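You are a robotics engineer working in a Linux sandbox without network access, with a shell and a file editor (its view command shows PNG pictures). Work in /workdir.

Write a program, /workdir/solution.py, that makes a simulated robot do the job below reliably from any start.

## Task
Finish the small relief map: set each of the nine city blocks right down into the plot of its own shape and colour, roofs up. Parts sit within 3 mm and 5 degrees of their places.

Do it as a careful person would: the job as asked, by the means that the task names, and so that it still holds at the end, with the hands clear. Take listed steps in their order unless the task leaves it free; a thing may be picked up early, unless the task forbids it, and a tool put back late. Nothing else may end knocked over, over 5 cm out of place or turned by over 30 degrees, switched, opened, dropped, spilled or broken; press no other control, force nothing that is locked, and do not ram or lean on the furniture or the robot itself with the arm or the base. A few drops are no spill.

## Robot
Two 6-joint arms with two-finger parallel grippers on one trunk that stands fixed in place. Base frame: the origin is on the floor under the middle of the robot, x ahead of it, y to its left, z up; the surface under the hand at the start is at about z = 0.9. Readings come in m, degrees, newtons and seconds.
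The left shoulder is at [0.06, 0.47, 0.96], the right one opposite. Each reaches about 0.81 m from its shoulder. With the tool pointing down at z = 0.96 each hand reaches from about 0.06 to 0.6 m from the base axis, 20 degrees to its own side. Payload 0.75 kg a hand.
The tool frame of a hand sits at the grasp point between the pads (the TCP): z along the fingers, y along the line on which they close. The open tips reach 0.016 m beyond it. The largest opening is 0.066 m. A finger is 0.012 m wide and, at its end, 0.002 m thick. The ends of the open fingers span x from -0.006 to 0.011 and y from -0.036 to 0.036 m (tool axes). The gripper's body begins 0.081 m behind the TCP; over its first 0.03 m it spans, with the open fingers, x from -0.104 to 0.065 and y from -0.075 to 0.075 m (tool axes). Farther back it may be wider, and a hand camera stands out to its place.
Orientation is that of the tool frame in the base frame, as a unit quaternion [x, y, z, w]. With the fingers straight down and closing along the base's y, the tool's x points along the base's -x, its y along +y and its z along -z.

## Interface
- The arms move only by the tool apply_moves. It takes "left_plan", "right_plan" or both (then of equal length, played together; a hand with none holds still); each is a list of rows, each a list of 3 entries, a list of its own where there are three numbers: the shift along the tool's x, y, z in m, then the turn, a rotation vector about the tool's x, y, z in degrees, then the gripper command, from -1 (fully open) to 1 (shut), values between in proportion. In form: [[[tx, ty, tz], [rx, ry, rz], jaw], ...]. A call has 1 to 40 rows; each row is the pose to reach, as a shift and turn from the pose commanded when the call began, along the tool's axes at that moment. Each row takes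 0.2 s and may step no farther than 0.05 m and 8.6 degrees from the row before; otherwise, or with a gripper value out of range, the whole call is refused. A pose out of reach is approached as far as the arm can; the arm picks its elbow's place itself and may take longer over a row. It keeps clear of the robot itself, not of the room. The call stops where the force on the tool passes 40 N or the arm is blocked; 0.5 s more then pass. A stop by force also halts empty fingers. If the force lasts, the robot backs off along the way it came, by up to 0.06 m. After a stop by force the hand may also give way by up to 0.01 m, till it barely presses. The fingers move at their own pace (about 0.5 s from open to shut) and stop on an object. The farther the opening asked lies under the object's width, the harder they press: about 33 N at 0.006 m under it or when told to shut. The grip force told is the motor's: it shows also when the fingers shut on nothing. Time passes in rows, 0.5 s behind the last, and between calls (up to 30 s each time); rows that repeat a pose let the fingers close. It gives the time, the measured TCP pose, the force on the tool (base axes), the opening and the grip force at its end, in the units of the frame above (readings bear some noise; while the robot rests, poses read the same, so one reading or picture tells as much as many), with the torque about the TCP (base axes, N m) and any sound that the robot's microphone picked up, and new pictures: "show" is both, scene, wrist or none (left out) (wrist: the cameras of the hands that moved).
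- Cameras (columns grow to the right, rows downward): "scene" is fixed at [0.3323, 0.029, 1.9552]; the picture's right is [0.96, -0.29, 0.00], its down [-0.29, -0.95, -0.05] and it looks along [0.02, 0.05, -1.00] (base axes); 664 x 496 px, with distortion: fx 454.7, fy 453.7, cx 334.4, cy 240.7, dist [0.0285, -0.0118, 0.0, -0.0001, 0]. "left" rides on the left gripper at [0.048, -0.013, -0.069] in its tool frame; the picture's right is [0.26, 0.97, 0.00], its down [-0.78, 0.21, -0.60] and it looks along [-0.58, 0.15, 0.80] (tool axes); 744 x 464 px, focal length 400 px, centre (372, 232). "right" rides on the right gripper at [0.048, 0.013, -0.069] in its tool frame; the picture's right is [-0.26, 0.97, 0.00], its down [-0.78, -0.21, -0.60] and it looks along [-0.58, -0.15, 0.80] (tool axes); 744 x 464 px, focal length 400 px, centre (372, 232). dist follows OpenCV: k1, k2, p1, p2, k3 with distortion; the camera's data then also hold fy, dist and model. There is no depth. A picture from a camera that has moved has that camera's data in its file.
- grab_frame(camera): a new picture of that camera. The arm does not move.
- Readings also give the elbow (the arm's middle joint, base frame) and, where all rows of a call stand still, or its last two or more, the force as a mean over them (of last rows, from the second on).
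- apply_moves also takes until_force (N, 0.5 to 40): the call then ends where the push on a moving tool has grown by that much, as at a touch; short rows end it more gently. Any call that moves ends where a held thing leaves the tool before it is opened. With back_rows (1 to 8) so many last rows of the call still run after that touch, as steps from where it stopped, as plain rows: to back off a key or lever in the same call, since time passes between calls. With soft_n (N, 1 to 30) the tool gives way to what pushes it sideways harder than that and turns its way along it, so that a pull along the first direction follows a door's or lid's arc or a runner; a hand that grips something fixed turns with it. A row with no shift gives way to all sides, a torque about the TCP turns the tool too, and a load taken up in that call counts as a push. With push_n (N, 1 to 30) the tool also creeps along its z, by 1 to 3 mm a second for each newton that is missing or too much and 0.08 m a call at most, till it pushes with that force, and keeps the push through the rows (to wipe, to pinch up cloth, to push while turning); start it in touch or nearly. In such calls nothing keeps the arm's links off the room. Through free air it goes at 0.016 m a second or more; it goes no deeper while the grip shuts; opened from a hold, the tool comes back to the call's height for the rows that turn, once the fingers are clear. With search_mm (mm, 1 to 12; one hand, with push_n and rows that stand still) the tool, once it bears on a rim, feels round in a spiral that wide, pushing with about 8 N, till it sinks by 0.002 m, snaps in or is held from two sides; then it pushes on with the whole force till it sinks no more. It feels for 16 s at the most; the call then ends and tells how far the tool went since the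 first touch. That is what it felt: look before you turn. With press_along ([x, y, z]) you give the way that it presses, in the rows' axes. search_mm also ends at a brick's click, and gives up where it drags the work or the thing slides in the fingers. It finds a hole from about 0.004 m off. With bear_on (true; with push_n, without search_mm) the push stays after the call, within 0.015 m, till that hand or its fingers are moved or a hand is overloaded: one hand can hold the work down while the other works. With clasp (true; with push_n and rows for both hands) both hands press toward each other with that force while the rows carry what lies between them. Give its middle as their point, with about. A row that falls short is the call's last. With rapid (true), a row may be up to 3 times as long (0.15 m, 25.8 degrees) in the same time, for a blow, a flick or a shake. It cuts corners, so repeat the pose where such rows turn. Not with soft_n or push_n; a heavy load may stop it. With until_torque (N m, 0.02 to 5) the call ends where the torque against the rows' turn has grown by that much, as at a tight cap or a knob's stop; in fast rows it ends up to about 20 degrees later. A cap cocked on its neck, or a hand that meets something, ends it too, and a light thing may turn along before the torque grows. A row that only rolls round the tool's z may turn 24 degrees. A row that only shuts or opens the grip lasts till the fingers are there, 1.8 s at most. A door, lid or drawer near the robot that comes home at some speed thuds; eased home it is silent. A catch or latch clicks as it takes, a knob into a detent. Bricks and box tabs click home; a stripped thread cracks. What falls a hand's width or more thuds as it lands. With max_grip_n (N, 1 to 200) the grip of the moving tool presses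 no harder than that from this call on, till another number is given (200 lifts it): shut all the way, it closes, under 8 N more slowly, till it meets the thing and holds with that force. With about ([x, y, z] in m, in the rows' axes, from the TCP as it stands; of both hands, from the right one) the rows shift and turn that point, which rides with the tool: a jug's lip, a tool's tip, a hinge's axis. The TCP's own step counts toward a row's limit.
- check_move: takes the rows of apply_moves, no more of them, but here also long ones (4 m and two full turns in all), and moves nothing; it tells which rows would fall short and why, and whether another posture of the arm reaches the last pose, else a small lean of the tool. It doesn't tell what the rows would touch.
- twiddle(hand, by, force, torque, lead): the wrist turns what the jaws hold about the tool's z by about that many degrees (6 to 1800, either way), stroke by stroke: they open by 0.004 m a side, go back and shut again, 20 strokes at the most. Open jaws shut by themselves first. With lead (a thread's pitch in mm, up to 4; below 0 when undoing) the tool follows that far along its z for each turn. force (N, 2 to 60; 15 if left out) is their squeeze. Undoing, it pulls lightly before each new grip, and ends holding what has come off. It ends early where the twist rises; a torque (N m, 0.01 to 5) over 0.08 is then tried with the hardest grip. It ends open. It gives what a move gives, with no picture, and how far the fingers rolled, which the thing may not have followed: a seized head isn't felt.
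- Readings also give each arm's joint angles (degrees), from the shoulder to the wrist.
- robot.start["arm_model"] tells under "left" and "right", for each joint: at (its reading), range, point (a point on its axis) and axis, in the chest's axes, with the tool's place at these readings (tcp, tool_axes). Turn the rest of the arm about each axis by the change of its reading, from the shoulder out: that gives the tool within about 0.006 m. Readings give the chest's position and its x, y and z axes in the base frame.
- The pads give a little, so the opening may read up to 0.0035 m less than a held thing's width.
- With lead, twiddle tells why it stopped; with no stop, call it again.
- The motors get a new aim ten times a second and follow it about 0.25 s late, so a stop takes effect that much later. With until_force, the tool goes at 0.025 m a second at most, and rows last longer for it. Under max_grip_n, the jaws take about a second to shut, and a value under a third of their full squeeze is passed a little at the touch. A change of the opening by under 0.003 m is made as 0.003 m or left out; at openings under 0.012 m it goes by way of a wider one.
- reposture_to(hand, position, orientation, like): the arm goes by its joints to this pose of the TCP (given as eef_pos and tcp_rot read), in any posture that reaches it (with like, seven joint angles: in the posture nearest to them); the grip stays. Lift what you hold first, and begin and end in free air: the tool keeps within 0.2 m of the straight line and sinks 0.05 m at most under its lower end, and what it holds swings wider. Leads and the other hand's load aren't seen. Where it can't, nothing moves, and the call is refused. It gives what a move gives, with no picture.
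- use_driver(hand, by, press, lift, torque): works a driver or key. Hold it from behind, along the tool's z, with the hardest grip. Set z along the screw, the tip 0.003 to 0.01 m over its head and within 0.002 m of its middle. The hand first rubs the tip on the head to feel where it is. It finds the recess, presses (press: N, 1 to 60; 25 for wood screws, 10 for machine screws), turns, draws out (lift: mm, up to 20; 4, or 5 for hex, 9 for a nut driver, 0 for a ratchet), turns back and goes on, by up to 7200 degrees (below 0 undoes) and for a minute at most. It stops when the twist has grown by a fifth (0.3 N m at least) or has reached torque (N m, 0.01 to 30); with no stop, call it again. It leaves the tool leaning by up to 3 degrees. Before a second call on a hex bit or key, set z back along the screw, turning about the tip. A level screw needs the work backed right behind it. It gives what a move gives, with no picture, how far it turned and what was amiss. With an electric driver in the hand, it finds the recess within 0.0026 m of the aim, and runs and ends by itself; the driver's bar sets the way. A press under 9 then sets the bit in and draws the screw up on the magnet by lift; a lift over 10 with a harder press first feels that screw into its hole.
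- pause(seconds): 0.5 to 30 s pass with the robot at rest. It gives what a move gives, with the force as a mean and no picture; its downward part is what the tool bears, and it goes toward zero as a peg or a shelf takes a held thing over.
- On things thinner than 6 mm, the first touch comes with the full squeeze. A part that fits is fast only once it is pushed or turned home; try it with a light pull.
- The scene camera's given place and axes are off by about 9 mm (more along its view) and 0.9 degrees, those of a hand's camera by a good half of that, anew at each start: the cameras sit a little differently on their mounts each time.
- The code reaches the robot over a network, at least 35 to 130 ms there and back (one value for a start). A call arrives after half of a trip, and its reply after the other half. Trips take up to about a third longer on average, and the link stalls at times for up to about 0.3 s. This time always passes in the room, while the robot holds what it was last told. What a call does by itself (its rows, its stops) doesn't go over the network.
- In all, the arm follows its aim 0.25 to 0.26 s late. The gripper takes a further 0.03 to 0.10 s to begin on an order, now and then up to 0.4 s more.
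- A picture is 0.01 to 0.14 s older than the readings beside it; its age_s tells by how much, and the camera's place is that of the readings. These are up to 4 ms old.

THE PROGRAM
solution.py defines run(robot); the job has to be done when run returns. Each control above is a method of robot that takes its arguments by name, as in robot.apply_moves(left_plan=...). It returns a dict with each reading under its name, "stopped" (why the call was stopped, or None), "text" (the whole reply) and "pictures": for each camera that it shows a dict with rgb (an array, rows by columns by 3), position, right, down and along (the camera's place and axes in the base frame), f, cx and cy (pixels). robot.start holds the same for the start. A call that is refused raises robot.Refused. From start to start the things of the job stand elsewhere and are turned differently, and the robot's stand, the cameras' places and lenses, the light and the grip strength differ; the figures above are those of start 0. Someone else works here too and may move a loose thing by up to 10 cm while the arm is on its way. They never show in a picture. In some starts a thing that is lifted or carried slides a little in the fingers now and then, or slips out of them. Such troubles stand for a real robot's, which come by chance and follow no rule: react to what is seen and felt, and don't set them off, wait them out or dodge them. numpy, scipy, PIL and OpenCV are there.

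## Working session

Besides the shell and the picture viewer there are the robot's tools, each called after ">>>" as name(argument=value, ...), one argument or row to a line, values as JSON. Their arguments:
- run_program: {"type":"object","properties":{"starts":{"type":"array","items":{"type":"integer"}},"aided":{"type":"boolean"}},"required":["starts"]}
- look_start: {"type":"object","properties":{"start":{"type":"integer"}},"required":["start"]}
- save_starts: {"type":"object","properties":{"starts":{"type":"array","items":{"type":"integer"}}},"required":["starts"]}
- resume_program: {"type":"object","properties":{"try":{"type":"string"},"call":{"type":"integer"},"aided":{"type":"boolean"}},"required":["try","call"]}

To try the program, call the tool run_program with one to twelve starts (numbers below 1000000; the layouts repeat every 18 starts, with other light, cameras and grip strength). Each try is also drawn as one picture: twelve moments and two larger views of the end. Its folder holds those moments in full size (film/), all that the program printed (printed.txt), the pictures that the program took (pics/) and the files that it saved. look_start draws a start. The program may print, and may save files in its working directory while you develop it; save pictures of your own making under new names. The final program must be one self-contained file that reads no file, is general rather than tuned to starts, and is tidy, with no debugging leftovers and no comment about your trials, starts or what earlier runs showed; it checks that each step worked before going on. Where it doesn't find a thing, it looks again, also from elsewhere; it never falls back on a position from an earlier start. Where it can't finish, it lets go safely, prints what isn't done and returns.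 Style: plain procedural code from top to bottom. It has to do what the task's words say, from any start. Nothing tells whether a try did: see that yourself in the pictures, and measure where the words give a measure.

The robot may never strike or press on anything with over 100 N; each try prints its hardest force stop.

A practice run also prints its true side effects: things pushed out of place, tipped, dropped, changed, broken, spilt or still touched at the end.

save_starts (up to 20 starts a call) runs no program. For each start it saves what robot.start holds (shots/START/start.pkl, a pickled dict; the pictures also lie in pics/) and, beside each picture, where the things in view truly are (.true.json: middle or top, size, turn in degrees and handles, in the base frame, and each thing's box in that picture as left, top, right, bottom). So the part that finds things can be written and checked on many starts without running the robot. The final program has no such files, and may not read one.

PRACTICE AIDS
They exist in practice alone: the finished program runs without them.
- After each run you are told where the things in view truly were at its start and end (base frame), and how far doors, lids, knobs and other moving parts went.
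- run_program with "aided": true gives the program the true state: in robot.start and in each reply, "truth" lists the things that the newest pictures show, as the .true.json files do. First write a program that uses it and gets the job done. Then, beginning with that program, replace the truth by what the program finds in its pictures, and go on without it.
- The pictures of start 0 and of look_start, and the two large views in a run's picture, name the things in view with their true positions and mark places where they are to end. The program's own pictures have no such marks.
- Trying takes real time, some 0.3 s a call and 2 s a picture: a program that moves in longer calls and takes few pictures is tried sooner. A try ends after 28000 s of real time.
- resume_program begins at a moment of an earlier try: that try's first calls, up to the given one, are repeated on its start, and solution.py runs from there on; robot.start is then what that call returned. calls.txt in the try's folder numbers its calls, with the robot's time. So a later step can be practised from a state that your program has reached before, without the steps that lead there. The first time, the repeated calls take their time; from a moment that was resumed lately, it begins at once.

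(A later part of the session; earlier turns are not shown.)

```bash
cd /workdir && cat src/c_motion.py src/d_plan.py src/e_calib.py
```

```text
# ---------------------------------------------------------------- motion
# 'rig' holds the robot, its last reply and what is known of each arm. Poses are
# true ones: the joint offsets turn them into readings and back. A joint follows
# its command only beyond a dead zone, so the command runs ahead of the aim.

DEAD_ZONE = np.array([0.22, 0.5, 0.4, 0.08, 0.04, 0.25])
# What a degree of each joint is worth in metres of error: the wrist does the fine work.
RELUCTANCE = np.array([4, 4, 4, 0.5, 0.5, 0.15]) / 1000


def make_rig(robot):
    rig = dict(robot=robot, reply=robot.start)
    for hand in HANDS:
        read = read_pose(rig, hand)
        mount = inverse(read) @ make_view(robot.start['pictures'][hand])['pose']
        rig[hand] = dict(aim=joints(hand, read), ahead=np.zeros(6), offsets=np.zeros(6), mount=mount, opening=OPEN)
    return rig


def read_pose(rig, hand):
    return frame(Rotation.from_quat(rig['reply'][hand + '_tcp_rot']).as_matrix(), rig['reply'][hand + '_eef_pos'])


def tool_pose(rig, hand):
    return forward(hand, joints(hand, read_pose(rig, hand)) + rig[hand]['offsets'])


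def aim_of(rig, hand):
    return forward(hand, rig[hand]['aim'] + rig[hand]['offsets'])


def raised(pose, height):
    return shift(0, 0, height) @ pose


def spin_between(hand, start, goal):
    """The turn about the upright from start to goal, by the way that the wrist's joint allows."""
    change = joints(hand, goal) - joints(hand, start)
    rough = change[0] - change[5]
    spin = heading(goal @ turn('z', 90)) - heading(start @ turn('z', 90))
    return rough + (spin - rough + 180) % 360 - 180


def line(start, goal, spin=0.0, step=0.03):
    """Poses from start to goal, one for each row."""
    rest = untwist(inverse(turn('z', spin) @ start) @ goal)[3:]
    way = goal[:3, 3] - start[:3, 3]
    count = 1 + int(max(np.linalg.norm(way) / step, (abs(spin) + math.degrees(np.linalg.norm(rest))) / (240 * step)))
    return [frame((turn('z', spin * part) @ start @ twist(np.r_[0, 0, 0, rest * part]))[:3, :3], start[:3, 3] + way * part)
            for part in np.arange(1, count + 1) / count]


def play(rig, hand, path, **options):
    """Send poses to one arm. Returns whether it went through them all."""
    arm = rig[hand]
    jaw = float(np.clip(1 - 2 * arm['opening'] / OPEN, -1, 1))
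    commands = [forward(hand, arm['aim'] + arm['ahead'])]
    for pose in path:
        aim = joints(hand, pose) - arm['offsets']
        arm.update(aim=aim, ahead=np.clip(arm['ahead'] + 4 * (aim - arm['aim']), -DEAD_ZONE, DEAD_ZONE))
        commands += line(commands[-1], forward(hand, aim + arm['ahead']), step=0.035)
    for first in range(0, len(commands) - 1, 40):
        steps = [untwist(inverse(commands[first]) @ command) for command in commands[first + 1:first + 41]]
        rows = [[step[:3].tolist(), np.degrees(step[3:]).tolist(), jaw] for step in steps]
        rig['reply'] = rig['robot'].apply_moves(**{hand + '_plan': rows}, **options)
        if rig['reply']['stopped'] or 'out of reach' in rig['reply']['text']:
            arm.update(aim=joints(hand, read_pose(rig, hand)), ahead=np.zeros(6))
            return False
    return True


def go(rig, hand, goals, step=0.03, **options):
    path = [aim_of(rig, hand)]
    for goal in goals:
        path += line(path[-1], goal, step=step)
    return play(rig, hand, path[1:] + path[-1:], **options)


def nudge(rig, hand, goals, step=0.03, **options):
    """Like go, but the command keeps the lead that it has over the arm."""
    lead = inverse(tool_pose(rig, hand)) @ aim_of(rig, hand)
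    return go(rig, hand, [goal @ lead for goal in goals], step, **options)


def settle(rig, hand, goal, points, across, upright, tries=10):
    """Creep up on the goal till the given tool-frame points lie that near their places, or the arm does not follow."""
    lead = (aim_of(rig, hand) - tool_pose(rig, hand))[:3, 3]
    for left in range(tries, -1, -1):
        now = tool_pose(rig, hand)
        errors = apply(goal - now, points)
        if np.linalg.norm(errors[:, :2], axis=1).max() < across and abs(errors[:, 2].mean()) < upright:
            return True
        if not left or np.linalg.norm((aim_of(rig, hand) - now)[:3, 3] - lead) > 0.014:
            return False
        q = joints(hand, now)
        jacobian = np.array([apply(forward(hand, q + 0.01 * step) - now, points).ravel() / 0.01 for step in np.eye(6)]).T
        change = np.linalg.solve(jacobian.T @ jacobian + len(points) * np.diag(RELUCTANCE ** 2), jacobian.T @ errors.ravel())
        if not play(rig, hand, [forward(hand, rig[hand]['aim'] + rig[hand]['offsets'] + 0.85 * change)] * 2):
            return False


def set_opening(rig, hand, opening):
    rig[hand]['opening'] = min(opening, OPEN)
    play(rig, hand, [aim_of(rig, hand)] * 3)


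def gap_of(rig, hand):
    return rig['reply'][hand + '_width']


def look(rig, hand):
    play(rig, hand, [aim_of(rig, hand)], show='wrist')
    view = make_view(rig['reply']['pictures'][hand])
    view['pose'] = tool_pose(rig, hand) @ rig[hand]['mount']
    view['fingers'] = moved(inverse(rig[hand]['mount']), finger_model(gap_of(rig, hand))['solids'], 0.001)
    return view


# ---------------------------------------------------------------- planning
# 'world' holds the board's pose, the poses of the loose blocks, those of the
# seated ones about the board, and maps of the table.

def box_points(xs, ys, zs):
    return np.array([[x, y, z] for x in xs for y in ys for z in zs]) / 1000


HAND_POINTS = np.concatenate([
    box_points((-104, -80, -55), (-23, 0, 23), (-90, -135)), box_points((-32, 0, 32), (-76, -40, 0, 40, 76), (-78, -115)),
    box_points((35, 65), (-28, 0, 28), (-58, -95)), box_points((-20, 20), (-55, -30, 30, 55), (-40,)),
    box_points((-40, 40), (-40, 40), (-160, -210))])
TILTS = (20, 10, 0, -10, -20, -28, -35, -40)
GRIP_DEPTH = 0.009
MAP_CELL = 0.004
MAP_POINTS = plane_grid(150, 210, MAP_CELL, TABLE) + [0.45, 0, 0]


def pointing(place, yaw, tilt):
    """A tool pose with the fingers down; a negative tilt makes the camera look more steeply."""
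    return frame(place=place) @ turn('z', yaw) @ turn('y', 180 - tilt)


def pinches_of(block):
    """(wedge angle, offset, width, middle, yaw) of the places where the fingers can close on two opposite sides."""
    sides, pinches = block['solids'][0, :4], []
    for first in (0, 1):
        pair, others = sides[first::2], sides[1 - first::2]
        across, wedge = unit(pair[0, :2] - pair[1, :2]), math.degrees(math.acos(-pair[0, :2] @ pair[1, :2]))
        for offset in (0, -0.012, 0.012):
            start = offset * np.array([-across[1], across[0]])
            ends = start + np.outer((pair[:, 3] - pair[:, :2] @ start) / (pair[:, :2] @ across), across)
            width, margin = np.linalg.norm(ends[0] - ends[1]), (others[:, 3] - ends @ others[:, :2].T).min()
            if wedge < 38 and width < OPEN - 0.008 and margin > 0.005:
                pinches.append((wedge, abs(offset), width, ends.mean(0), math.degrees(math.atan2(-across[0], across[1]))))
    return sorted(pinches, key=lambda pinch: pinch[0] + 1000 * pinch[1])


def grasps_of(block):
    """Tool poses in the block's frame. The rough ones only serve to fetch a block from an awkward place."""
    grasps = []
    for rank, (wedge, offset, width, middle, yaw) in enumerate(pinches_of(block)):
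        for flip, tilt, roll in itertools.product((0, 180), TILTS, (0, -12, 12, -20, 20)):
            rough = bool(rank or roll)
            if (rough and tilt not in (10, -10, -28, -40)) or (roll and offset):
                continue
            height = block['top'] - GRIP_DEPTH + 0.004 * abs(math.sin(math.radians(tilt))) + 0.0001 * abs(roll)
            pose = pointing([*middle, height], yaw + flip, tilt) @ turn('x', roll) @ shift(*-FINGERTIP)
            cost = ((tilt + 8) / 25) ** 2 + rough * (3 + (roll / 10) ** 2 + (wedge / 18) ** 2)
            grasps.append(dict(pose=pose, width=width + 0.0003 * abs(roll), rough=rough, cost=cost))
    return grasps


GRASPS = [grasps_of(block) for block in BLOCKS]


def map_cells(points):
    cells = ((points[:, :2] - MAP_POINTS[0, 0, :2]) / MAP_CELL).round().astype(np.int32)
    return np.clip(cells, 0, np.array(MAP_POINTS.shape[1::-1]) - 1)


def disc(radius):
    return cv2.getStructuringElement(cv2.MORPH_ELLIPSE, (2 * radius + 1, 2 * radius + 1))


def things(world, but=None):
    """(model, pose) of the board and of every block whose place is known."""
    poses = {**world['loose'], **{index: world['board'] @ pose for index, pose in world['seated'].items()}}
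    return [(BOARD, world['board'])] + [(BLOCKS[index], pose) for index, pose in poses.items() if index != but]


def solids_of(world, but=None):
    return np.concatenate([NOTHING] + [moved(pose, model['solids']) for model, pose in things(world, but)[1:]])


def map_known(world, but=None):
    """Heights of the board and the blocks."""
    heights = np.zeros(MAP_POINTS.shape[:2], np.float32)
    for model, pose in things(world, but):
        corners = apply(pose, model['edges'][:, 0])
        patch = cv2.fillConvexPoly(np.zeros_like(heights), cv2.convexHull(map_cells(corners)), corners[:, 2].max() - TABLE)
        heights = np.maximum(heights, patch)
    world['known'] = cv2.dilate(heights, disc(1))


def map_clutter(world, view):
    """From the scene picture: where the table is bare, and how high other things on it may reach."""
    image, to_camera = view['image'], inverse(view['pose'])
    around = np.concatenate([np.linspace(*side, 30) for side in ring(inset(BOARD['quad'], -0.03), 0)])
    hue = np.r_[np.median(hue_of(sample(image, project(view, apply(to_camera @ world['board'], around)))), 0), 0.15]
    like_table = likeness(image, hue)
    table = cv2.morphologyEx(np.uint8(like_table > 0), cv2.MORPH_OPEN, disc(4))
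    top = cv2.fillConvexPoly(np.zeros_like(table), cv2.convexHull(cv2.findNonZero(table)), 1)
    logs = np.log(image + 20)
    sharp = np.hypot(cv2.Sobel(logs, cv2.CV_32F, 1, 0), cv2.Sobel(logs, cv2.CV_32F, 0, 1)).max(2) > 0.32
    paper = (likeness(image, HUES['grey']) > -0.5) & (image.min(2) > np.median(image[table > 0].max(1)))
    ours = np.zeros_like(table)
    for model, pose in things(world):
        cv2.fillConvexPoly(ours, cv2.convexHull(np.int32(project(view, apply(to_camera @ pose, model['edges'][:, 0])))), 1)
    ours = cv2.dilate(ours, disc(9))
    busy = np.uint8(sharp | ~((like_table > -0.9) | paper)) & cv2.erode(top, disc(3)) & (1 - ours)
    _, labels, stats, _ = cv2.connectedComponentsWithStats(busy)
    busy &= stats[labels, cv2.CC_STAT_AREA] > 80
    solid = cv2.morphologyEx(cv2.morphologyEx(busy, cv2.MORPH_CLOSE, disc(14)), cv2.MORPH_OPEN, disc(6))
    standing, heights = 1, np.zeros(MAP_POINTS.shape[:2], np.float32)
    for z in np.arange(0.02, 0.2, 0.02):
        standing &= sample(solid, project(view, apply(to_camera, MAP_POINTS + [0, 0, z])))
        heights += 0.022 * standing
    world['clutter'] = cv2.dilate(heights, disc(4))
    pixels = project(view, apply(to_camera, MAP_POINTS))
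    world['bare'] = sample(top & (1 - (solid | busy)), pixels) & in_picture(view, pixels)


def strain(rig, hand, pose):
    """How near the arm is to its limits in this pose; infinite beyond them."""
    q = joints(hand, pose) - rig[hand]['offsets']
    room = np.minimum(q - JOINT_LOW, JOINT_HIGH - q)
    return math.inf if room.min() < 0 else float((np.maximum(1 - room / [10, 10, 22, 40, 14, 10], 0) ** 2).sum() * 2)


def hindrance(world, pose):
    """Infinite where the hand's body meets the table, the board or a block; high where it may meet something else."""
    points = apply(pose, HAND_POINTS)
    column, row = map_cells(points).T
    heights = points[:, 2] - TABLE
    if (heights < world['known'][row, column] + 0.008).any():
        return math.inf
    return 1.5 * float((heights < world['clutter'][row, column]).sum())


def above(pose):
    """Where the hand waits before and after working at this pose."""
    return raised(pose, 0.028) @ shift(0, 0, -0.03)


def work_cost(rig, world, hand, pose):
    cost = max(strain(rig, hand, pose), strain(rig, hand, raised(pose, 0.028)))
    return cost + hindrance(world, pose) if cost < math.inf else cost


def finger_room(solids, pose, width):
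    """How much wider than the block the fingers may be at this pose without meeting the solids."""
    for extra in (0.016, 0.012, 0.008, 0.005):
        half = 500 * min(width + extra, OPEN)
        outline = [box_points((-2 - rise / 3, 3.5, 9 + rise / 5), np.outer((-1, 1), (half, half + 2 + rise * 0.43)).flat, (15.4 - rise,))
                   for rise in (0, 8, 16)]
        points = apply(pose, np.concatenate(outline))
        if not (solids[..., :3] @ points.T < solids[..., 3:] + extra / 10).all(1).any():
            return extra
    return 0.0


def standpoints(rig, world, hand, point, distance):
    """Tool poses from which the camera sees the point between the fingers, the best first."""
    sight = apply(rig[hand]['mount'], np.array([0, -0.15 * distance, distance]))
    poses = [((tilt + 35) / 40, pointing(point, yaw, tilt) @ shift(*-sight))
             for yaw in range(0, 360, 20) for tilt in (10, -5, -20, -35)]
    costs = [(cost + strain(rig, hand, pose) + hindrance(world, pose), pose) for cost, pose in poses]
    return sorted([entry for entry in costs if entry[0] < math.inf], key=lambda entry: entry[0])


def swing(rig, hand, start, goal):
    """Poses from start to goal with the joints turning evenly, but never sagging on the way."""
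    q0, q1 = joints(hand, start), joints(hand, goal)
    parts = np.linspace(0, 1, 2 + int(np.abs(q1 - q0).max() / 4.5))[1:]
    poses = [forward(hand, q0 + (q1 - q0) * part) for part in parts]
    return [raised(pose, max(start[2, 3] + (goal[2, 3] - start[2, 3]) * part - pose[2, 3], 0)) for part, pose in zip(parts, poses)]


def route(rig, world, hand, start, goal, level):
    """Poses from start to goal, within reach and clear of things; if level, a held block does not lean on the way."""
    spin, best = spin_between(hand, start, goal), (math.inf, None)
    middle = (start[:3, 3] + goal[:3, 3]) / 2
    ways = [(0.0, [(goal, spin)])]
    for radius in (0.43, 0.36, 0.5):
        for rise in (0.0, 0.06, 0.14):
            via = np.r_[SHOULDERS[hand][:2] + radius * unit(middle[:2] - SHOULDERS[hand][:2]), middle[2] + rise]
            before, after = frame(start[:3, :3], via), frame(goal[:3, :3], via)
            ways.append((1 + 20 * rise, [(frame((turn('z', spin / 2) @ start)[:3, :3], via), spin / 2), (goal, spin / 2)]))
            ways.append((1.5 + 20 * rise, [(before, 0), (after, spin), (goal, 0)]))
    for cost, legs in sorted(ways, key=lambda way: way[0]):
        if cost > best[0]:
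            break
        path = [start]
        for pose, part in legs:
            path += line(path[-1], pose, part) if level else swing(rig, hand, path[-1], pose)
        q = np.array([joints(hand, pose) - rig[hand]['offsets'] for pose in path])
        cost += 20 * max(np.maximum(JOINT_LOW - q, q - JOINT_HIGH).max() - 2, 0) + max(np.abs(np.diff(q, axis=0)).max() - 20, 0)
        cost += max(min(hindrance(world, pose), 40) for pose in path[1:])
        best = min(best, (cost, path[1:]), key=lambda entry: entry[0])
    return best[1]


def travel(rig, world, hand, goal, level=False, height=0.985):
    """Up to the height, across, and down to the goal."""
    start = aim_of(rig, hand)
    first, last = (raised(pose, max(height - pose[2, 3], 0)) for pose in (start, goal))
    return play(rig, hand, line(start, first) + route(rig, world, hand, first, last, level) + line(last, goal) + [goal])


def park(rig, world, hand):
    rest = pointing([0.2, 1.06 * SHOULDERS[hand][1], 1.15], 0, 0)
    if np.linalg.norm((tool_pose(rig, hand) - rest)[:3, 3]) > 0.04:
        travel(rig, world, hand, rest)


def holds(rig, world, index, pose, grasps):
    """(cost, hand, grasp) of the ways to hold the block at this pose, the cheapest first."""
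    found = [(grasp['cost'] + work_cost(rig, world, hand, pose @ grasp['pose']), hand, grasp) for hand in HANDS for grasp in grasps]
    return sorted([entry for entry in found if entry[0] < math.inf], key=lambda entry: entry[0])


def best_stop(rig, world, index, picks, places):
    """(cost, pick, pose) of the best place on the table to put the block down and take it anew for its plot."""
    free = cv2.distanceTransform(np.uint8(world['bare'] & (world['known'] == 0)), cv2.DIST_L2, 5) * MAP_CELL
    room = free[::4, ::4] - np.linalg.norm(BLOCKS[index]['quad'], axis=1).max()
    spots, room = MAP_POINTS[::4, ::4][room > 0.008], room[room > 0.008]
    best = (math.inf, None, None)
    for hands in sorted({(pick[1], place[1]) for pick in picks for place in places}):
        first, second = ([entry for entry in entries if entry[1] == hand][:16] for entries, hand in zip((picks, places), hands))
        if first[0][0] + second[0][0] > best[0]:
            continue
        reach = np.max([np.abs(np.linalg.norm(spots[:, :2] - SHOULDERS[hand][:2], axis=1) - 0.43) for hand in hands], 0)
        way = np.linalg.norm(spots[:, :2] - world['board'][:2, 3], axis=1)
        for (x, y, _), yaw in itertools.product(spots[np.argsort(reach + 0.2 * way + 3 * np.maximum(0.02 - room, 0))[:12]], range(0, 360, 15)):
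            pose = lying(x, y, yaw)
            ahead = min(cost + work_cost(rig, world, hand, pose @ grasp['pose']) for cost, hand, grasp in second)
            for pick in [pick for pick in first if ahead + pick[0] < best[0]]:
                cost = ahead + pick[0] + work_cost(rig, world, pick[1], pose @ pick[2]['pose'])
                best = min(best, (cost, pick, pose), key=lambda entry: entry[0])
    return best


def places_of(rig, world, index):
    return holds(rig, world, index, world['board'] @ BLOCKS[index]['seat'], [grasp for grasp in GRASPS[index] if not grasp['rough']])


def plan_block(rig, world, index):
    """(cost, hand, grasp, whether that grasp goes straight to the plot) for the next carry of a block."""
    map_known(world, but=index)
    pose, seat, picks = world['loose'][index], world['board'] @ BLOCKS[index]['seat'], []
    solids = np.concatenate([solids_of(world, index), moved(world['board'], BOARD['solids'])])
    for cost, hand, grasp in holds(rig, world, index, pose, GRASPS[index]):
        room = finger_room(solids, pose @ grasp['pose'], grasp['width'])
        picks.append((cost + 100 * (0.016 - room) + 12 * (room == 0) + 2 * world['failed'].count((index, hand, id(grasp))), hand, grasp))
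    picks.sort(key=lambda entry: entry[0])
    best = min([(cost + work_cost(rig, world, hand, seat @ grasp['pose']), hand, grasp, True) for cost, hand, grasp in picks
                if not grasp['rough']] + [(math.inf, None, None, False)], key=lambda entry: entry[0])
    places = places_of(rig, world, index)
    if picks and places and best[0] > 4 + picks[0][0] + places[0][0]:
        cost, pick, _ = best_stop(rig, world, index, picks, places)
        if cost + 4 < best[0]:
            best = (cost + 4, pick[1], pick[2], False)
    return best


# ---------------------------------------------------------------- calibration

def fit_fingers(view, mount, width):
    """The camera's true place on the hand, from the outline of the fingers."""
    model, view = finger_model(width), dict(view, pose=mount, fingers=NOTHING)
    moves = np.array([shift(*way) for way in np.mgrid[-18:19:1.5, -18:19:1.5, -24:25:3].reshape(3, -1).T / 1000])
    pose, support = fit(view, model, scan(view, model, np.eye(4), moves, 4)[0], doubt(5, 0.3))
    return inverse(pose) @ mount, support


def about_tips(angles):
    return shift(*FINGERTIP) @ twist(np.r_[0, 0, 0, np.radians(angles)]) @ shift(*-FINGERTIP)


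def solve_offsets(sightings, board):
    """From (hand, joints read, board seen from the tool): for each arm six joint offsets and three
    angles of its camera; the board's pose; and the worst miss that remains, in standard deviations."""
    def place(x):
        return board @ shift(*x[18:21] / 1000) @ turn('z', x[21])

    def misses(x):
        out = [x / ([2.5] * 6 + [0.5] * 3 + [2.5] * 6 + [0.5] * 3 + [15, 15, 1.5, 1])]
        for hand, q, seen in sightings:
            own = x[9 * HANDS.index(hand):][:9]
            found = forward(hand, q + own[:6]) @ about_tips(own[6:]) @ seen
            out.append(untwist(inverse(place(x)) @ found) / np.repeat([0.0008, 0.004], 3))
        return np.concatenate(out)

    x = np.zeros(22)
    for _ in range(4):
        miss = misses(x)
        jacobian = np.array([(misses(x + 0.001 * step) - miss) / 0.001 for step in np.eye(22)]).T
        x -= np.linalg.lstsq(jacobian, miss, rcond=None)[0]
    return dict(zip(HANDS, (x[:9], x[9:18]))), place(x), np.abs(misses(x)[22:]).max()


def calibrate(rig, world):
    """Each hand looks at the board from several sides. Returns whether the views agree."""
    sightings = []
    for hand in HANDS:
        arm, used, mounts, seen = rig[hand], [], [], []
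        middle = world['board'][:3, 3] + 0.04 * unit(SHOULDERS[hand] - world['board'][:3, 3])
        for distance in (0.3, 0.2, 0.26, 0.2, 0.24):
            def merit(entry):
                q = joints(hand, entry[1])
                return entry[0] - min([np.linalg.norm((q - other) * [1, 1, 1, 1, 1, 0.5]) for other in used], default=0) / 20
            choices = standpoints(rig, world, hand, middle, distance)
            if not choices:
                continue
            pose = min(choices, key=merit)[1]
            used.append(joints(hand, pose))
            travel(rig, world, hand, pose)
            view = look(rig, hand)
            mounts.append(fit_fingers(view, arm['mount'], gap_of(rig, hand)))
            hits = [hit for z in np.arange(-0.032, 0.033, 0.008)
                    for hit in search(view, BOARD, raised(world['board'], z), 0.08, range(-12, 13, 2), 0.002, 2)]
            starts = [pose for _, pose in sorted(hits, key=first_of, reverse=True)[:8]]
            board, support = best_fit(view, BOARD, starts, doubt(20, 6), NOTHING, 0.88, 0.01)
            note('    view %.2f fingers %.2f' % (support, mounts[-1][1]), dd(world['board'], board))
            if support > 0.75:
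                seen.append((joints(hand, read_pose(rig, hand)), inverse(view['pose']) @ board))
        park(rig, world, hand)
        mount, support = max(mounts, key=lambda entry: entry[1], default=(None, 0))
        if support < 0.6 or len(seen) < 2:
            return False
        arm['mount'] = mount
        sightings += [(hand, q, mount @ board) for q, board in seen]
    found, board, worst = solve_offsets(sightings, world['board'])
    note('calibration', found, worst, len(sightings))
    if worst > 5:
        return False
    for hand in HANDS:
        rig[hand].update(offsets=found[hand][:6], mount=about_tips(found[hand][6:]) @ rig[hand]['mount'])
    world['board'] = board
    return True
```

```bash
cd /workdir && cat src/f_see.py src/g_work.py src/z_dev.py
```

```text
# ---------------------------------------------------------------- finding things

SURE = 0.74
SLIDES = np.array([shift(x, 0, z) @ about_tips([0, pitch, 0]) for x in np.arange(-0.02, 0.021, 0.002)
                   for z in np.arange(-0.01, 0.011, 0.002) for pitch in range(-24, 25, 4)])
SWIVELS = np.array([shift(x, y, z) @ about_tips([roll, 0, yaw]) for x in (-0.004, 0, 0.004) for y in (-0.004, -0.002, 0, 0.002, 0.004)
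                    for z in (-0.004, 0, 0.004) for roll in range(-20, 21, 5) for yaw in range(-18, 19, 3)])


def first_of(entry):
    return entry[0]


def best_fit(view, model, starts, prior, others, good=0.9, slack=0.003):
    """Fit from each start in turn, till one is good."""
    best = (None, -1.0)
    for start in starts:
        best = max(best, fit(view, model, start, prior, slack, others), key=lambda entry: entry[1])
        if best[1] > good:
            break
    return best


def see_held(view, world, index, tool, held):
    """The pose of the block in the fingers, even if it has slid, or None."""
    block, streets, pose = BLOCKS[index], moved(world['board'], BOARD['solids'], -0.0007), tool @ held
    for moves in (SLIDES, SWIVELS, SLIDES):
        starts = scan(view, block, pose, tool @ moves @ inverse(tool), 5)
        found, support = best_fit(view, block, [pose, *starts[:6]], doubt(3, 5), streets, 0.88)
        note('    held %.2f' % support, dd(tool @ held, found))
        if support > SURE:
            return found
        pose = found
    return None


def board_starts(view, world, pose, span, yaws, cell):
    """Where the board may be, by its streets and by the blocks in it."""
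    models = [BOARD] + [board_model(world['seated'])] * bool(world['seated'])
    return [start for hits in zip(*[search(view, model, pose, span, yaws, cell, 3) for model in models]) for _, start in hits]


def see_board(view, world, others=NOTHING):
    """The board as this picture shows it, or None. The world keeps it lying flat."""
    others = np.concatenate([others] + [moved(pose, BLOCKS[index]['solids']) for index, pose in world['loose'].items()])
    for span, yaws, cell in ((0.02, np.arange(-6, 6.1, 1.0), 0.0015), (0.13, range(-44, 45, 2), 0.002)):
        starts = [world['board']] + board_starts(view, world, world['board'], span, yaws, cell)
        board, support = best_fit(view, board_model(world['seated']), starts, doubt([4, 4, 0.8], [0.3, 0.3, 2]), others, 0.96)
        note('    board %.2f' % support, dd(world['board'], board))
        if support > 0.55:
            world['board'] = shift(*board[:2, 3], world['board'][2, 3]) @ turn('z', heading(board))
            return board
    return None


def see_block(view, world, index, pose, span=0.012):
    """The pose of a block that lies about there, or None."""
    starts = [start for _, start in search(view, BLOCKS[index], pose, span, range(-15, 16, 3), 0.001, 2)]
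    others = np.concatenate([solids_of(world, index), moved(world['board'], BOARD['solids'], -0.001)])
    flat = lean(pose) < 3 and pose[2, 3] < TABLE + 0.005
    found, support = best_fit(view, BLOCKS[index], starts + [pose], doubt([3, 3, 2], [1, 1, 4]) if flat else doubt(4, 5), others)
    note('    block %d %.2f' % (index, support), dd(pose, found))
    return found if support > SURE else None


def underside(seat, index, pose):
    """The corners of a block's underside about its seat."""
    return apply(inverse(seat) @ pose, ring(BLOCKS[index]['quad'], 0)[:, 0])


def forget(world, index):
    world['seated'].pop(index, None)
    world['loose'].pop(index, None)


def book(world, board, index, pose):
    """Enter a block as set or as loose; guesses that had another block there are dropped."""
    forget(world, index)
    for other, guess in list(world['loose'].items()):
        if np.linalg.norm((guess - pose)[:3, 3] * [1, 1, 2]) < 0.026:
            forget(world, other)
    corners = underside(board @ BLOCKS[index]['seat'], index, pose)
    if np.abs(corners[:, :2] - BLOCKS[index]['quad']).max() < 0.003 and corners[:, 2].max() < 0.0033:
        world['seated'][index] = BLOCKS[index]['seat'] @ shift(*np.clip((corners[:, :2] - BLOCKS[index]['quad']).mean(0), -PLAY, PLAY), 0)
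    else:
        world['loose'][index] = pose


def missing(world):
    return [index for index in range(len(BLOCKS)) if index not in world['seated'] and index not in world['loose']]


def scene_view(rig, world):
    """A scene picture with both hands out of the way, and the board's place in it, or None."""
    for hand in HANDS:
        park(rig, world, hand)
    view = make_view(rig['robot'].grab_frame(camera='scene')['pictures']['scene'])
    view['pose'] = world['scene_error'] @ view['pose']
    starts = board_starts(view, world, lying(0.48, 0, 0), (0.3, 0.5), range(0, 360, 3), 0.003)
    board, support = best_fit(view, board_model(world['seated']), starts, doubt([5, 5, 3], [0.3, 0.3, 3]), NOTHING, 0.75, 0.005)
    note('scene board %.2f' % support, dd(world['board'], board))
    return view, lying(*board[:2, 3], heading(board)) if support > 0.6 else None


def scene_guesses(view, world, index):
    """(score, pose) of the places in the scene picture that look like this block and are not taken by another."""
    block, guesses = BLOCKS[index], []
    taken = [pose[:2, 3] for model, pose in things(world, index)[1:]]
    for _, pose in search(view, block, lying(0.5, 0, 0), (0.3, 0.62), range(0, 360, 8), 0.003, 10):
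        if all(np.linalg.norm(pose[:2, 3] - place) > 0.025 for place in taken):
            score, pose = search(view, block, pose, 0.008, range(-8, 9, 4), 0.002)[0]
            pose, support = fit(view, block, pose, doubt([3, 3, 1], [0.3, 0.3, 5]))
            on_board = (np.abs((inverse(world['board']) @ pose)[:2, 3]) < BOARD['quad'][2]).all()
            guesses.append((score + 0.5 * support - 0.35 * on_board, lying(*pose[:2, 3], heading(pose))))
    return sorted(guesses, key=first_of, reverse=True)


def survey(world, view):
    """Give each missing block the place in the scene picture that suits it best."""
    guesses = [(score, index, pose) for index in missing(world) for score, pose in scene_guesses(view, world, index)]
    for score, index, pose in sorted(guesses, key=first_of, reverse=True):
        taken = [other[:2, 3] for other in world['loose'].values()] + [place for owner, place in world['empty'] if owner == index]
        if score > 0.6 and index in missing(world) and all(np.linalg.norm(pose[:2, 3] - place) > 0.025 for place in taken):
            world['loose'][index] = pose
            note('  scene block %d %.2f' % (index, score), pose[:2, 3], heading(pose))


def hunt(view, world, index, point, heights):
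    """The pose of a block anywhere about the point, flat or leaning, or None."""
    block, others = BLOCKS[index], np.concatenate([solids_of(world, index), moved(world['board'], BOARD['solids'], -0.001)])
    hits = [hit for z in heights for hit in search(view, block, shift(*point[:2], TABLE + z), 0.11, range(0, 360, 6), 0.002, 2)]
    starts = [pose for score, pose in sorted(hits, key=first_of, reverse=True)[:6] if score > 0.35]
    pose, support = best_fit(view, block, starts, doubt(5, 6), others, 0.88, 0.004)
    for start in starts[:3] if len(heights) > 1 and support < 0.88 else []:
        leaning = [start @ turn('z', yaw) @ turn('x', angle) @ turn('z', -yaw) for angle in (12, 24) for yaw in range(0, 360, 45)]
        pose, support = max((pose, support), best_fit(view, block, leaning, doubt(8, 10), others, 0.88, 0.006), key=lambda entry: entry[1])
    note('    hunt %d %.2f' % (index, support), None if pose is None else (pose[:3, 3].round(3), round(lean(pose))))
    return pose if support > SURE + 0.04 else None


def look_at(rig, world, point, turn_number=0):
    """A picture of the place by the hand that gets there best; later turns look from other sides. None if no hand can."""
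    map_known(world)
    choices = sorted([(cost, hand, pose) for hand in HANDS for cost, pose in standpoints(rig, world, hand, point, 0.21)], key=first_of)
    if not choices:
        return None
    _, hand, pose = choices[5 * turn_number % len(choices)]
    park(rig, world, HANDS[1 - HANDS.index(hand)])
    rig[hand]['opening'] = OPEN
    travel(rig, world, hand, pose)
    return look(rig, hand)


def look_for(rig, world, index, point):
    """Look for a block about the point, and note the other loose blocks in sight. Returns whether it was found."""
    forget(world, index)
    for turn_number in range(2):
        view = look_at(rig, world, np.r_[point[:2], TABLE + 0.02], turn_number)
        if view is None:
            break
        board = see_board(view, world) if np.linalg.norm(point[:2] - world['board'][:2, 3]) < 0.14 else None
        for other in [other for other in range(len(BLOCKS)) if other not in world['seated']]:
            pose = hunt(view, world, other, point, (0, 0.01, 0.019, 0.028, 0.037) if other == index else (0,))
            if pose is not None:
                book(world, world['board'] if board is None else board, other, pose)
        if index not in missing(world):
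            return True
    world['empty'].append((index, point[:2]))
    return False


def check_board(rig, world):
    """Look at every block that was set. Returns whether all of them still sit in their plots."""
    unseen = set(world['seated'])
    for turn_number in range(4):
        seats = [(world['board'] @ BLOCKS[index]['seat'])[:3, 3] for index in unseen]
        view = look_at(rig, world, np.mean(seats, 0), turn_number) if unseen else None
        board = None if view is None else see_board(view, world)
        for index in [] if board is None else sorted(unseen):
            seat = board @ BLOCKS[index]['seat']
            if in_picture(view, project(view, apply(inverse(view['pose']) @ seat, BLOCKS[index]['patch']))).all():
                pose = see_block(view, world, index, seat, 0.005)
                if pose is not None:
                    book(world, board, index, pose)
                    unseen.remove(index)
    for index in unseen:
        look_for(rig, world, index, (world['board'] @ BLOCKS[index]['seat'])[:3, 3])
    return len(world['seated']) == len(BLOCKS)


# ---------------------------------------------------------------- handling a block
# 'load' tells which block a hand holds, its pose in the tool frame and, over the
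# board, where its seat was last seen.

DEPTH = STREET - FLOOR


def holding(rig, load):
    return gap_of(rig, load['hand']) > 0.02


def load_pose(rig, load):
    return tool_pose(rig, load['hand']) @ load['held']


def bring(rig, load, pose, marks, across, upright, tries):
    """Creep till the marked corners of the held block are that near to where this pose has them."""
    corners = apply(load['held'], ring(BLOCKS[load['index']]['quad'], 0)[marks, 0])
    return settle(rig, load['hand'], pose @ inverse(load['held']), corners, across, upright, tries)


def watch(rig, world, load, with_board=True):
    """Look at the held block and at the board. Returns whether they were found."""
    hand, index = load['hand'], load['index']
    view, tool = look(rig, hand), tool_pose(rig, hand)
    pose = see_held(view, world, index, tool, load['held']) if holding(rig, load) else None
    if pose is None:
        return False
    load['held'] = inverse(tool) @ pose
    if with_board:
        board = see_board(view, world, moved(pose, BLOCKS[index]['solids']))
        if board is None:
            return False
        load['seat'] = board @ BLOCKS[index]['seat']
        note('   rel', dd(load['seat'], pose), 'F', rig['reply'][hand + '_ft_force'])
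    return True


def withdraw(rig, hand):
    start = tool_pose(rig, hand)
    go(rig, hand, [start @ shift(0, 0, -0.02), above(start)], 0.02)


def pick_up(rig, world, hand, index, grasp):
    """Take a block and lift it. Returns the load, or None with the world brought up to date."""
    park(rig, world, HANDS[1 - HANDS.index(hand)])
    rig[hand]['opening'], guess = OPEN, world['loose'][index]
    travel(rig, world, hand, above(guess @ grasp['pose']))
    pose = see_block(look(rig, hand), world, index, guess)
    note('   lead', dd(tool_pose(rig, hand), aim_of(rig, hand)))
    if pose is None:
        look_for(rig, world, index, guess[:3, 3])
        return None
    world['loose'][index], goal = pose, pose @ grasp['pose']
    if work_cost(rig, world, hand, goal) == math.inf:
        return None
    room = finger_room(np.concatenate([solids_of(world, index), moved(world['board'], BOARD['solids'])]), goal, grasp['width'])
    rig[hand]['opening'] = min(grasp['width'] + max(room, 0.005), OPEN)
    near, tips = goal @ shift(0, 0, -0.026), FINGERTIP + [[0, -0.025, 0], [0, 0.025, 0]]
    go(rig, hand, [near], 0.02)
    settle(rig, hand, near, tips, max(room / 6, 0.001), 0.004)
    nudge(rig, hand, [goal @ shift(0, 0, -0.002)], 0.01)
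    settle(rig, hand, goal, tips, 0.0015, 0.0008, 8)
    note('   at grasp', dd(goal, tool_pose(rig, hand)), room)
    load = dict(hand=hand, index=index, held=inverse(tool_pose(rig, hand)) @ pose)
    if np.linalg.norm((goal - tool_pose(rig, hand))[:3, 3]) < 0.005:
        set_opening(rig, hand, 0)
        note('   width %.1f %.1f' % (1000 * gap_of(rig, hand), 1000 * grasp['width']))
        if abs(gap_of(rig, hand) - grasp['width']) < 0.01:
            forget(world, index)
            go(rig, hand, [raised(goal, 0.028), above(goal)], 0.015)
            return load
    set_opening(rig, hand, rig[hand]['opening'] or grasp['width'] + 0.008)
    withdraw(rig, hand)
    look_for(rig, world, index, pose[:3, 3])
    return None


def tilted(block, corner, gap, height, part=1.0):
    """A block's pose about its seat, leaning toward a corner that is this high and this far from both its walls."""
    quad = block['quad']
    tip, axis = quad[corner], unit(quad[(corner + 1) % 4] - quad[corner - 1])
    angle = part * math.asin(0.006 / abs(np.linalg.det([axis, tip - quad[corner - 1]])))
    return shift(*inset(quad, gap)[corner], height) @ twist(np.r_[0, 0, 0, angle * axis, 0]) @ shift(*-tip, 0)


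def corner_cost(rig, world, load, corner):
    """Best is a pointed corner whose push neither turns the board nor takes it farther from where it stood."""
    block = BLOCKS[load['index']]
    quad, seat = block['quad'], world['board'] @ block['seat']
    sides = unit(quad[[corner - 1, (corner + 1) % 4]] - quad[corner])
    push = -unit(sides.sum(0))
    lever = abs(np.linalg.det([push, quad[corner] + block['seat'][:2, 3]]))
    astray = (world['board'] - world['origin'])[:2, 3] @ seat[:2, :2] @ push
    poses = [seat @ tilted(block, corner, 0.0025, DEPTH, part) @ inverse(load['held']) for part in (0, 1)]
    return (math.degrees(math.acos(sides[0] @ sides[1])) / 18 + lever / 0.06 + astray / 0.02 + 1.5 * load['tried'].count(corner)
            + max(work_cost(rig, world, load['hand'], pose) for pose in poses))


def insert(rig, world, load, corner):
    """Dip a corner into the plot, slide it home, and let the rest down. Returns whether the block is within its walls."""
    hand, index = load['hand'], load['index']
    block, marks = BLOCKS[index], [corner, corner, corner - 1, (corner + 1) % 4]
    walls = block['solids'][0, [(corner - 1) % 4, corner]]

    def at(gap, height, part=1.0):
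        return load['seat'] @ tilted(block, corner, gap, height, part)

    def corners():
        return underside(load['seat'], index, load_pose(rig, load))[marks]

    go(rig, hand, [raised(at(0.0025, DEPTH), height) @ inverse(load['held']) for height in (0.022, 0.012)], 0.015)
    for _ in range(3):
        nudge(rig, hand, [at(0.0025, DEPTH + 0.006) @ inverse(load['held'])], 0.01)
        bring(rig, load, at(0.0025, DEPTH + 0.003), marks, 0.0012, 0.002, 6)
        if not watch(rig, world, load):
            return False
        miss = corners() - underside(load['seat'], index, at(0.0025, DEPTH + 0.003))[marks]
        note('   above', miss[1:].ravel() * 1000)
        if np.abs(miss[:, :2]).max() < 0.003 and np.ptp(miss[:, 2]) < 0.002:
            break
    else:
        return False
    bring(rig, load, at(0.0025, DEPTH + 0.002), marks, 0.0012, 0.002, 4)
    bring(rig, load, at(0.0025, DEPTH - 0.003), marks, 0.002, 0.001, 6)
    for _ in range(3):
        bring(rig, load, at(-0.001, DEPTH - 0.003, 0.85), marks, 0.0009, 0.0012, 5)
        if not watch(rig, world, load):
            return False
        gaps = walls[:, 3] - walls[:, :3] @ corners()[0]
        note('   snug', gaps * 1000, corners()[1:, 2] * 1000)
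        if gaps.min() < -0.0015 or (corners()[0, 2] > DEPTH - 0.0007 and gaps.min() < -0.0006):
            return False
        if gaps.max() < 0.0003 and corners()[0, 2] < DEPTH - 0.001:
            break
    for _ in range(2):
        bring(rig, load, at(-0.001, 0.0002, 0.7), marks, 0.001, 0.0008, 4)
        if not watch(rig, world, load):
            return False
        gaps = walls[:, 3] - walls[:, :3] @ corners()[0]
        note('   deep', gaps * 1000, corners()[1:, 2] * 1000, 'yaw %.2f' % heading(inverse(load['seat']) @ load_pose(rig, load)))
        if corners()[:, 2].max() < DEPTH - 0.0007:
            break
    return corners()[0, 2] < DEPTH - 0.0025 and np.abs(gaps).max() < 0.0012


def set_into_plot(rig, world, load):
    """Carry the load to its plot and set it in. Returns whether it was let go there."""
    hand, index = load['hand'], load['index']
    load['tried'] = []
    for _ in range(4):
        map_known(world, but=index)
        goal = world['board'] @ BLOCKS[index]['seat'] @ inverse(load['held'])
        if not holding(rig, load) or work_cost(rig, world, hand, goal) == math.inf:
            return False
        if load['tried']:
            go(rig, hand, [raised(tool_pose(rig, hand), 0.02), above(goal)], 0.015)
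        else:
            travel(rig, world, hand, above(goal), level=True)
        if not watch(rig, world, load):
            return False
        cost, corner = min((corner_cost(rig, world, load, corner), corner) for corner in range(4))
        note('  corner', corner, '%.1f' % cost)
        if cost == math.inf:
            return False
        load['tried'].append(corner)
        if insert(rig, world, load, corner):
            set_opening(rig, hand, gap_of(rig, hand) + 0.006)
            withdraw(rig, hand)
            view = look(rig, hand)
            pose = see_block(view, world, index, load['seat'], 0.008)
            board = None if pose is None else see_board(view, world, moved(pose, BLOCKS[index]['solids']))
            if board is None:
                look_for(rig, world, index, load['seat'][:3, 3])
            else:
                note('   released', dd(board @ BLOCKS[index]['seat'], pose))
                book(world, board, index, pose)
            return True
    return False


def put_down(rig, world, load, fallback):
    """Put the load down on the table, where it can best be taken for its plot. Returns whether it was let go there."""
    hand, index = load['hand'], load['index']
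    map_known(world, but=index)
    _, _, pose = best_stop(rig, world, index, [(0, hand, dict(pose=inverse(load['held'])))], places_of(rig, world, index))
    pose = fallback if pose is None else pose
    note('  put down', pose[:3, 3], heading(pose))
    travel(rig, world, hand, above(pose @ inverse(load['held'])), level=True)
    watch(rig, world, load, with_board=False)
    if not holding(rig, load):
        return False
    go(rig, hand, [raised(pose, height) @ inverse(load['held']) for height in (0.028, 0.012)], 0.015)
    bring(rig, load, raised(pose, 0.0005), [0, 1, 2, 3], 0.004, 0.001, 5)
    note('   down', dd(pose, load_pose(rig, load)))
    world['loose'][index] = pose @ shift(*(inverse(pose) @ load_pose(rig, load))[:2, 3], 0)
    set_opening(rig, hand, gap_of(rig, hand) + 0.012)
    withdraw(rig, hand)
    return True


def carry(rig, world, index, hand, grasp, to_plot):
    """One carry of a block, to its plot or to a stop on the way."""
    origin = world['loose'][index]
    load = pick_up(rig, world, hand, index, grasp)
    if load is None:
        world['failed'].append((index, hand, id(grasp)))
        return
    seen = watch(rig, world, load, with_board=False)
    if seen and to_plot and set_into_plot(rig, world, load):
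        return
    if to_plot:
        world['failed'].append((index, hand, id(grasp)))
    if holding(rig, load) and put_down(rig, world, load, origin):
        return
    note('  LOST', index, tool_pose(rig, hand)[:3, 3])
    look_for(rig, world, index, load_pose(rig, load)[:3, 3])


# ---------------------------------------------------------------- the job

def prepare(rig, world):
    """Find the board, calibrate the arms on it and tie the scene camera to them. Returns whether that worked."""
    for _ in range(3):
        view, board = scene_view(rig, world)
        if board is None:
            continue
        world['board'] = board
        map_clutter(world, view)
        map_known(world)
        if calibrate(rig, world):
            world['origin'] = world['board']
            view, board = scene_view(rig, world)
            if board is not None and np.linalg.norm((board - world['board'])[:3, 3]) < 0.06:
                world['scene_error'] = world['board'] @ inverse(board)
                view['pose'] = world['scene_error'] @ view['pose']
                survey(world, view)
                map_clutter(world, view)
                return True
    return False


def resurvey(rig, world):
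    view, board = scene_view(rig, world)
    if board is not None and np.linalg.norm((board - world['board'])[:3, 3]) > 0.012:
        world['board'] = board
    survey(world, view)
    map_clutter(world, view)


def set_blocks(rig, world):
    """Carry blocks, the easiest first, till all are seen to sit in their plots or nothing more can be done."""
    idle = 0
    for _ in range(60):
        if len(world['seated']) == len(BLOCKS) and check_board(rig, world):
            return
        if missing(world) or idle:
            resurvey(rig, world)
        plans = [(*plan_block(rig, world, index), index) for index in world['loose']]
        cost, hand, grasp, to_plot, index = min(plans, key=first_of, default=(math.inf,) * 5)
        if cost < math.inf:
            idle = 0
            note('=== block', index, hand, to_plot, '%.1f' % cost, grasp['pose'][2, :2], 'seated', sorted(world['seated']))
            map_known(world, but=index)
            carry(rig, world, index, hand, grasp, to_plot)
        elif idle < 3:
            idle += 1
            for index, pose in list(world['loose'].items()):
                look_for(rig, world, index, pose[:3, 3])
        else:
            return


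def run(robot):
    rig = make_rig(robot)
    bare = np.zeros(MAP_POINTS.shape[:2], np.float32)
    world = dict(board=lying(0.48, 0, 0), scene_error=np.eye(4), loose={}, seated={}, failed=[], empty=[], known=bare, clutter=bare)
    if prepare(rig, world):
        set_blocks(rig, world)
    else:
        print('The board was not found.')
    for hand in HANDS:
        park(rig, world, hand)
    left = ['%s block %d' % (block['colour'], index + 1) for index, block in enumerate(BLOCKS) if index not in world['seated']]
    print('Not set: %s.' % ', '.join(left) if left else 'All nine blocks sit in their plots.')


import pickle
np.set_printoptions(precision=2, suppress=True, linewidth=200)
LOG = []
def note(*a):
    print('[%d]' % len(LOG), *a, file=open('notes.txt', 'a'))
def dd(A, B):
    v = untwist(inverse(A) @ B); return np.r_[v[:3] * 1000, np.degrees(v[3:])]
class Recorder:
    def __init__(self, robot):
        self.robot, self.start, self.Refused = robot, robot.start, robot.Refused
    def __getattr__(self, name):
        def call(**kw):
            r = getattr(self.robot, name)(**kw)
            LOG.append((name, kw, {**r, 'pictures': {k: {a: b for a, b in p.items() if a != 'rgb'} for k, p in r.get('pictures', {}).items()}}))
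            if r.get('stopped') or 'out of reach' in r['text']:
                note('   !!', r['stopped'], [l for l in r['text'].split('\n') if not l.startswith(('left', 'right', 'chest', 'time_s', 'truth'))][:3])
            return r
        return call
_look = look
VIEWS = {}
def look(rig, hand):
    view = _look(rig, hand)
    VIEWS[len(LOG)] = dict(hand=hand, pose=view['pose'], fingers=view['fingers'], tool=tool_pose(rig, hand), offsets=rig[hand]['offsets'],
                           world={k: (v.copy() if hasattr(v, 'copy') else v) for k, v in WORLD[0].items() if k in ('board', 'loose', 'seated')})
    return view
WORLD = []
_prepare = prepare
def prepare(rig, world):
    WORLD.append(world)
    return _prepare(rig, world)
main = run
def run(robot):
    try:
        main(Recorder(robot))
    finally:
        pickle.dump(dict(start=robot.start, log=LOG, views=VIEWS), open('log.pkl', 'wb'))
```

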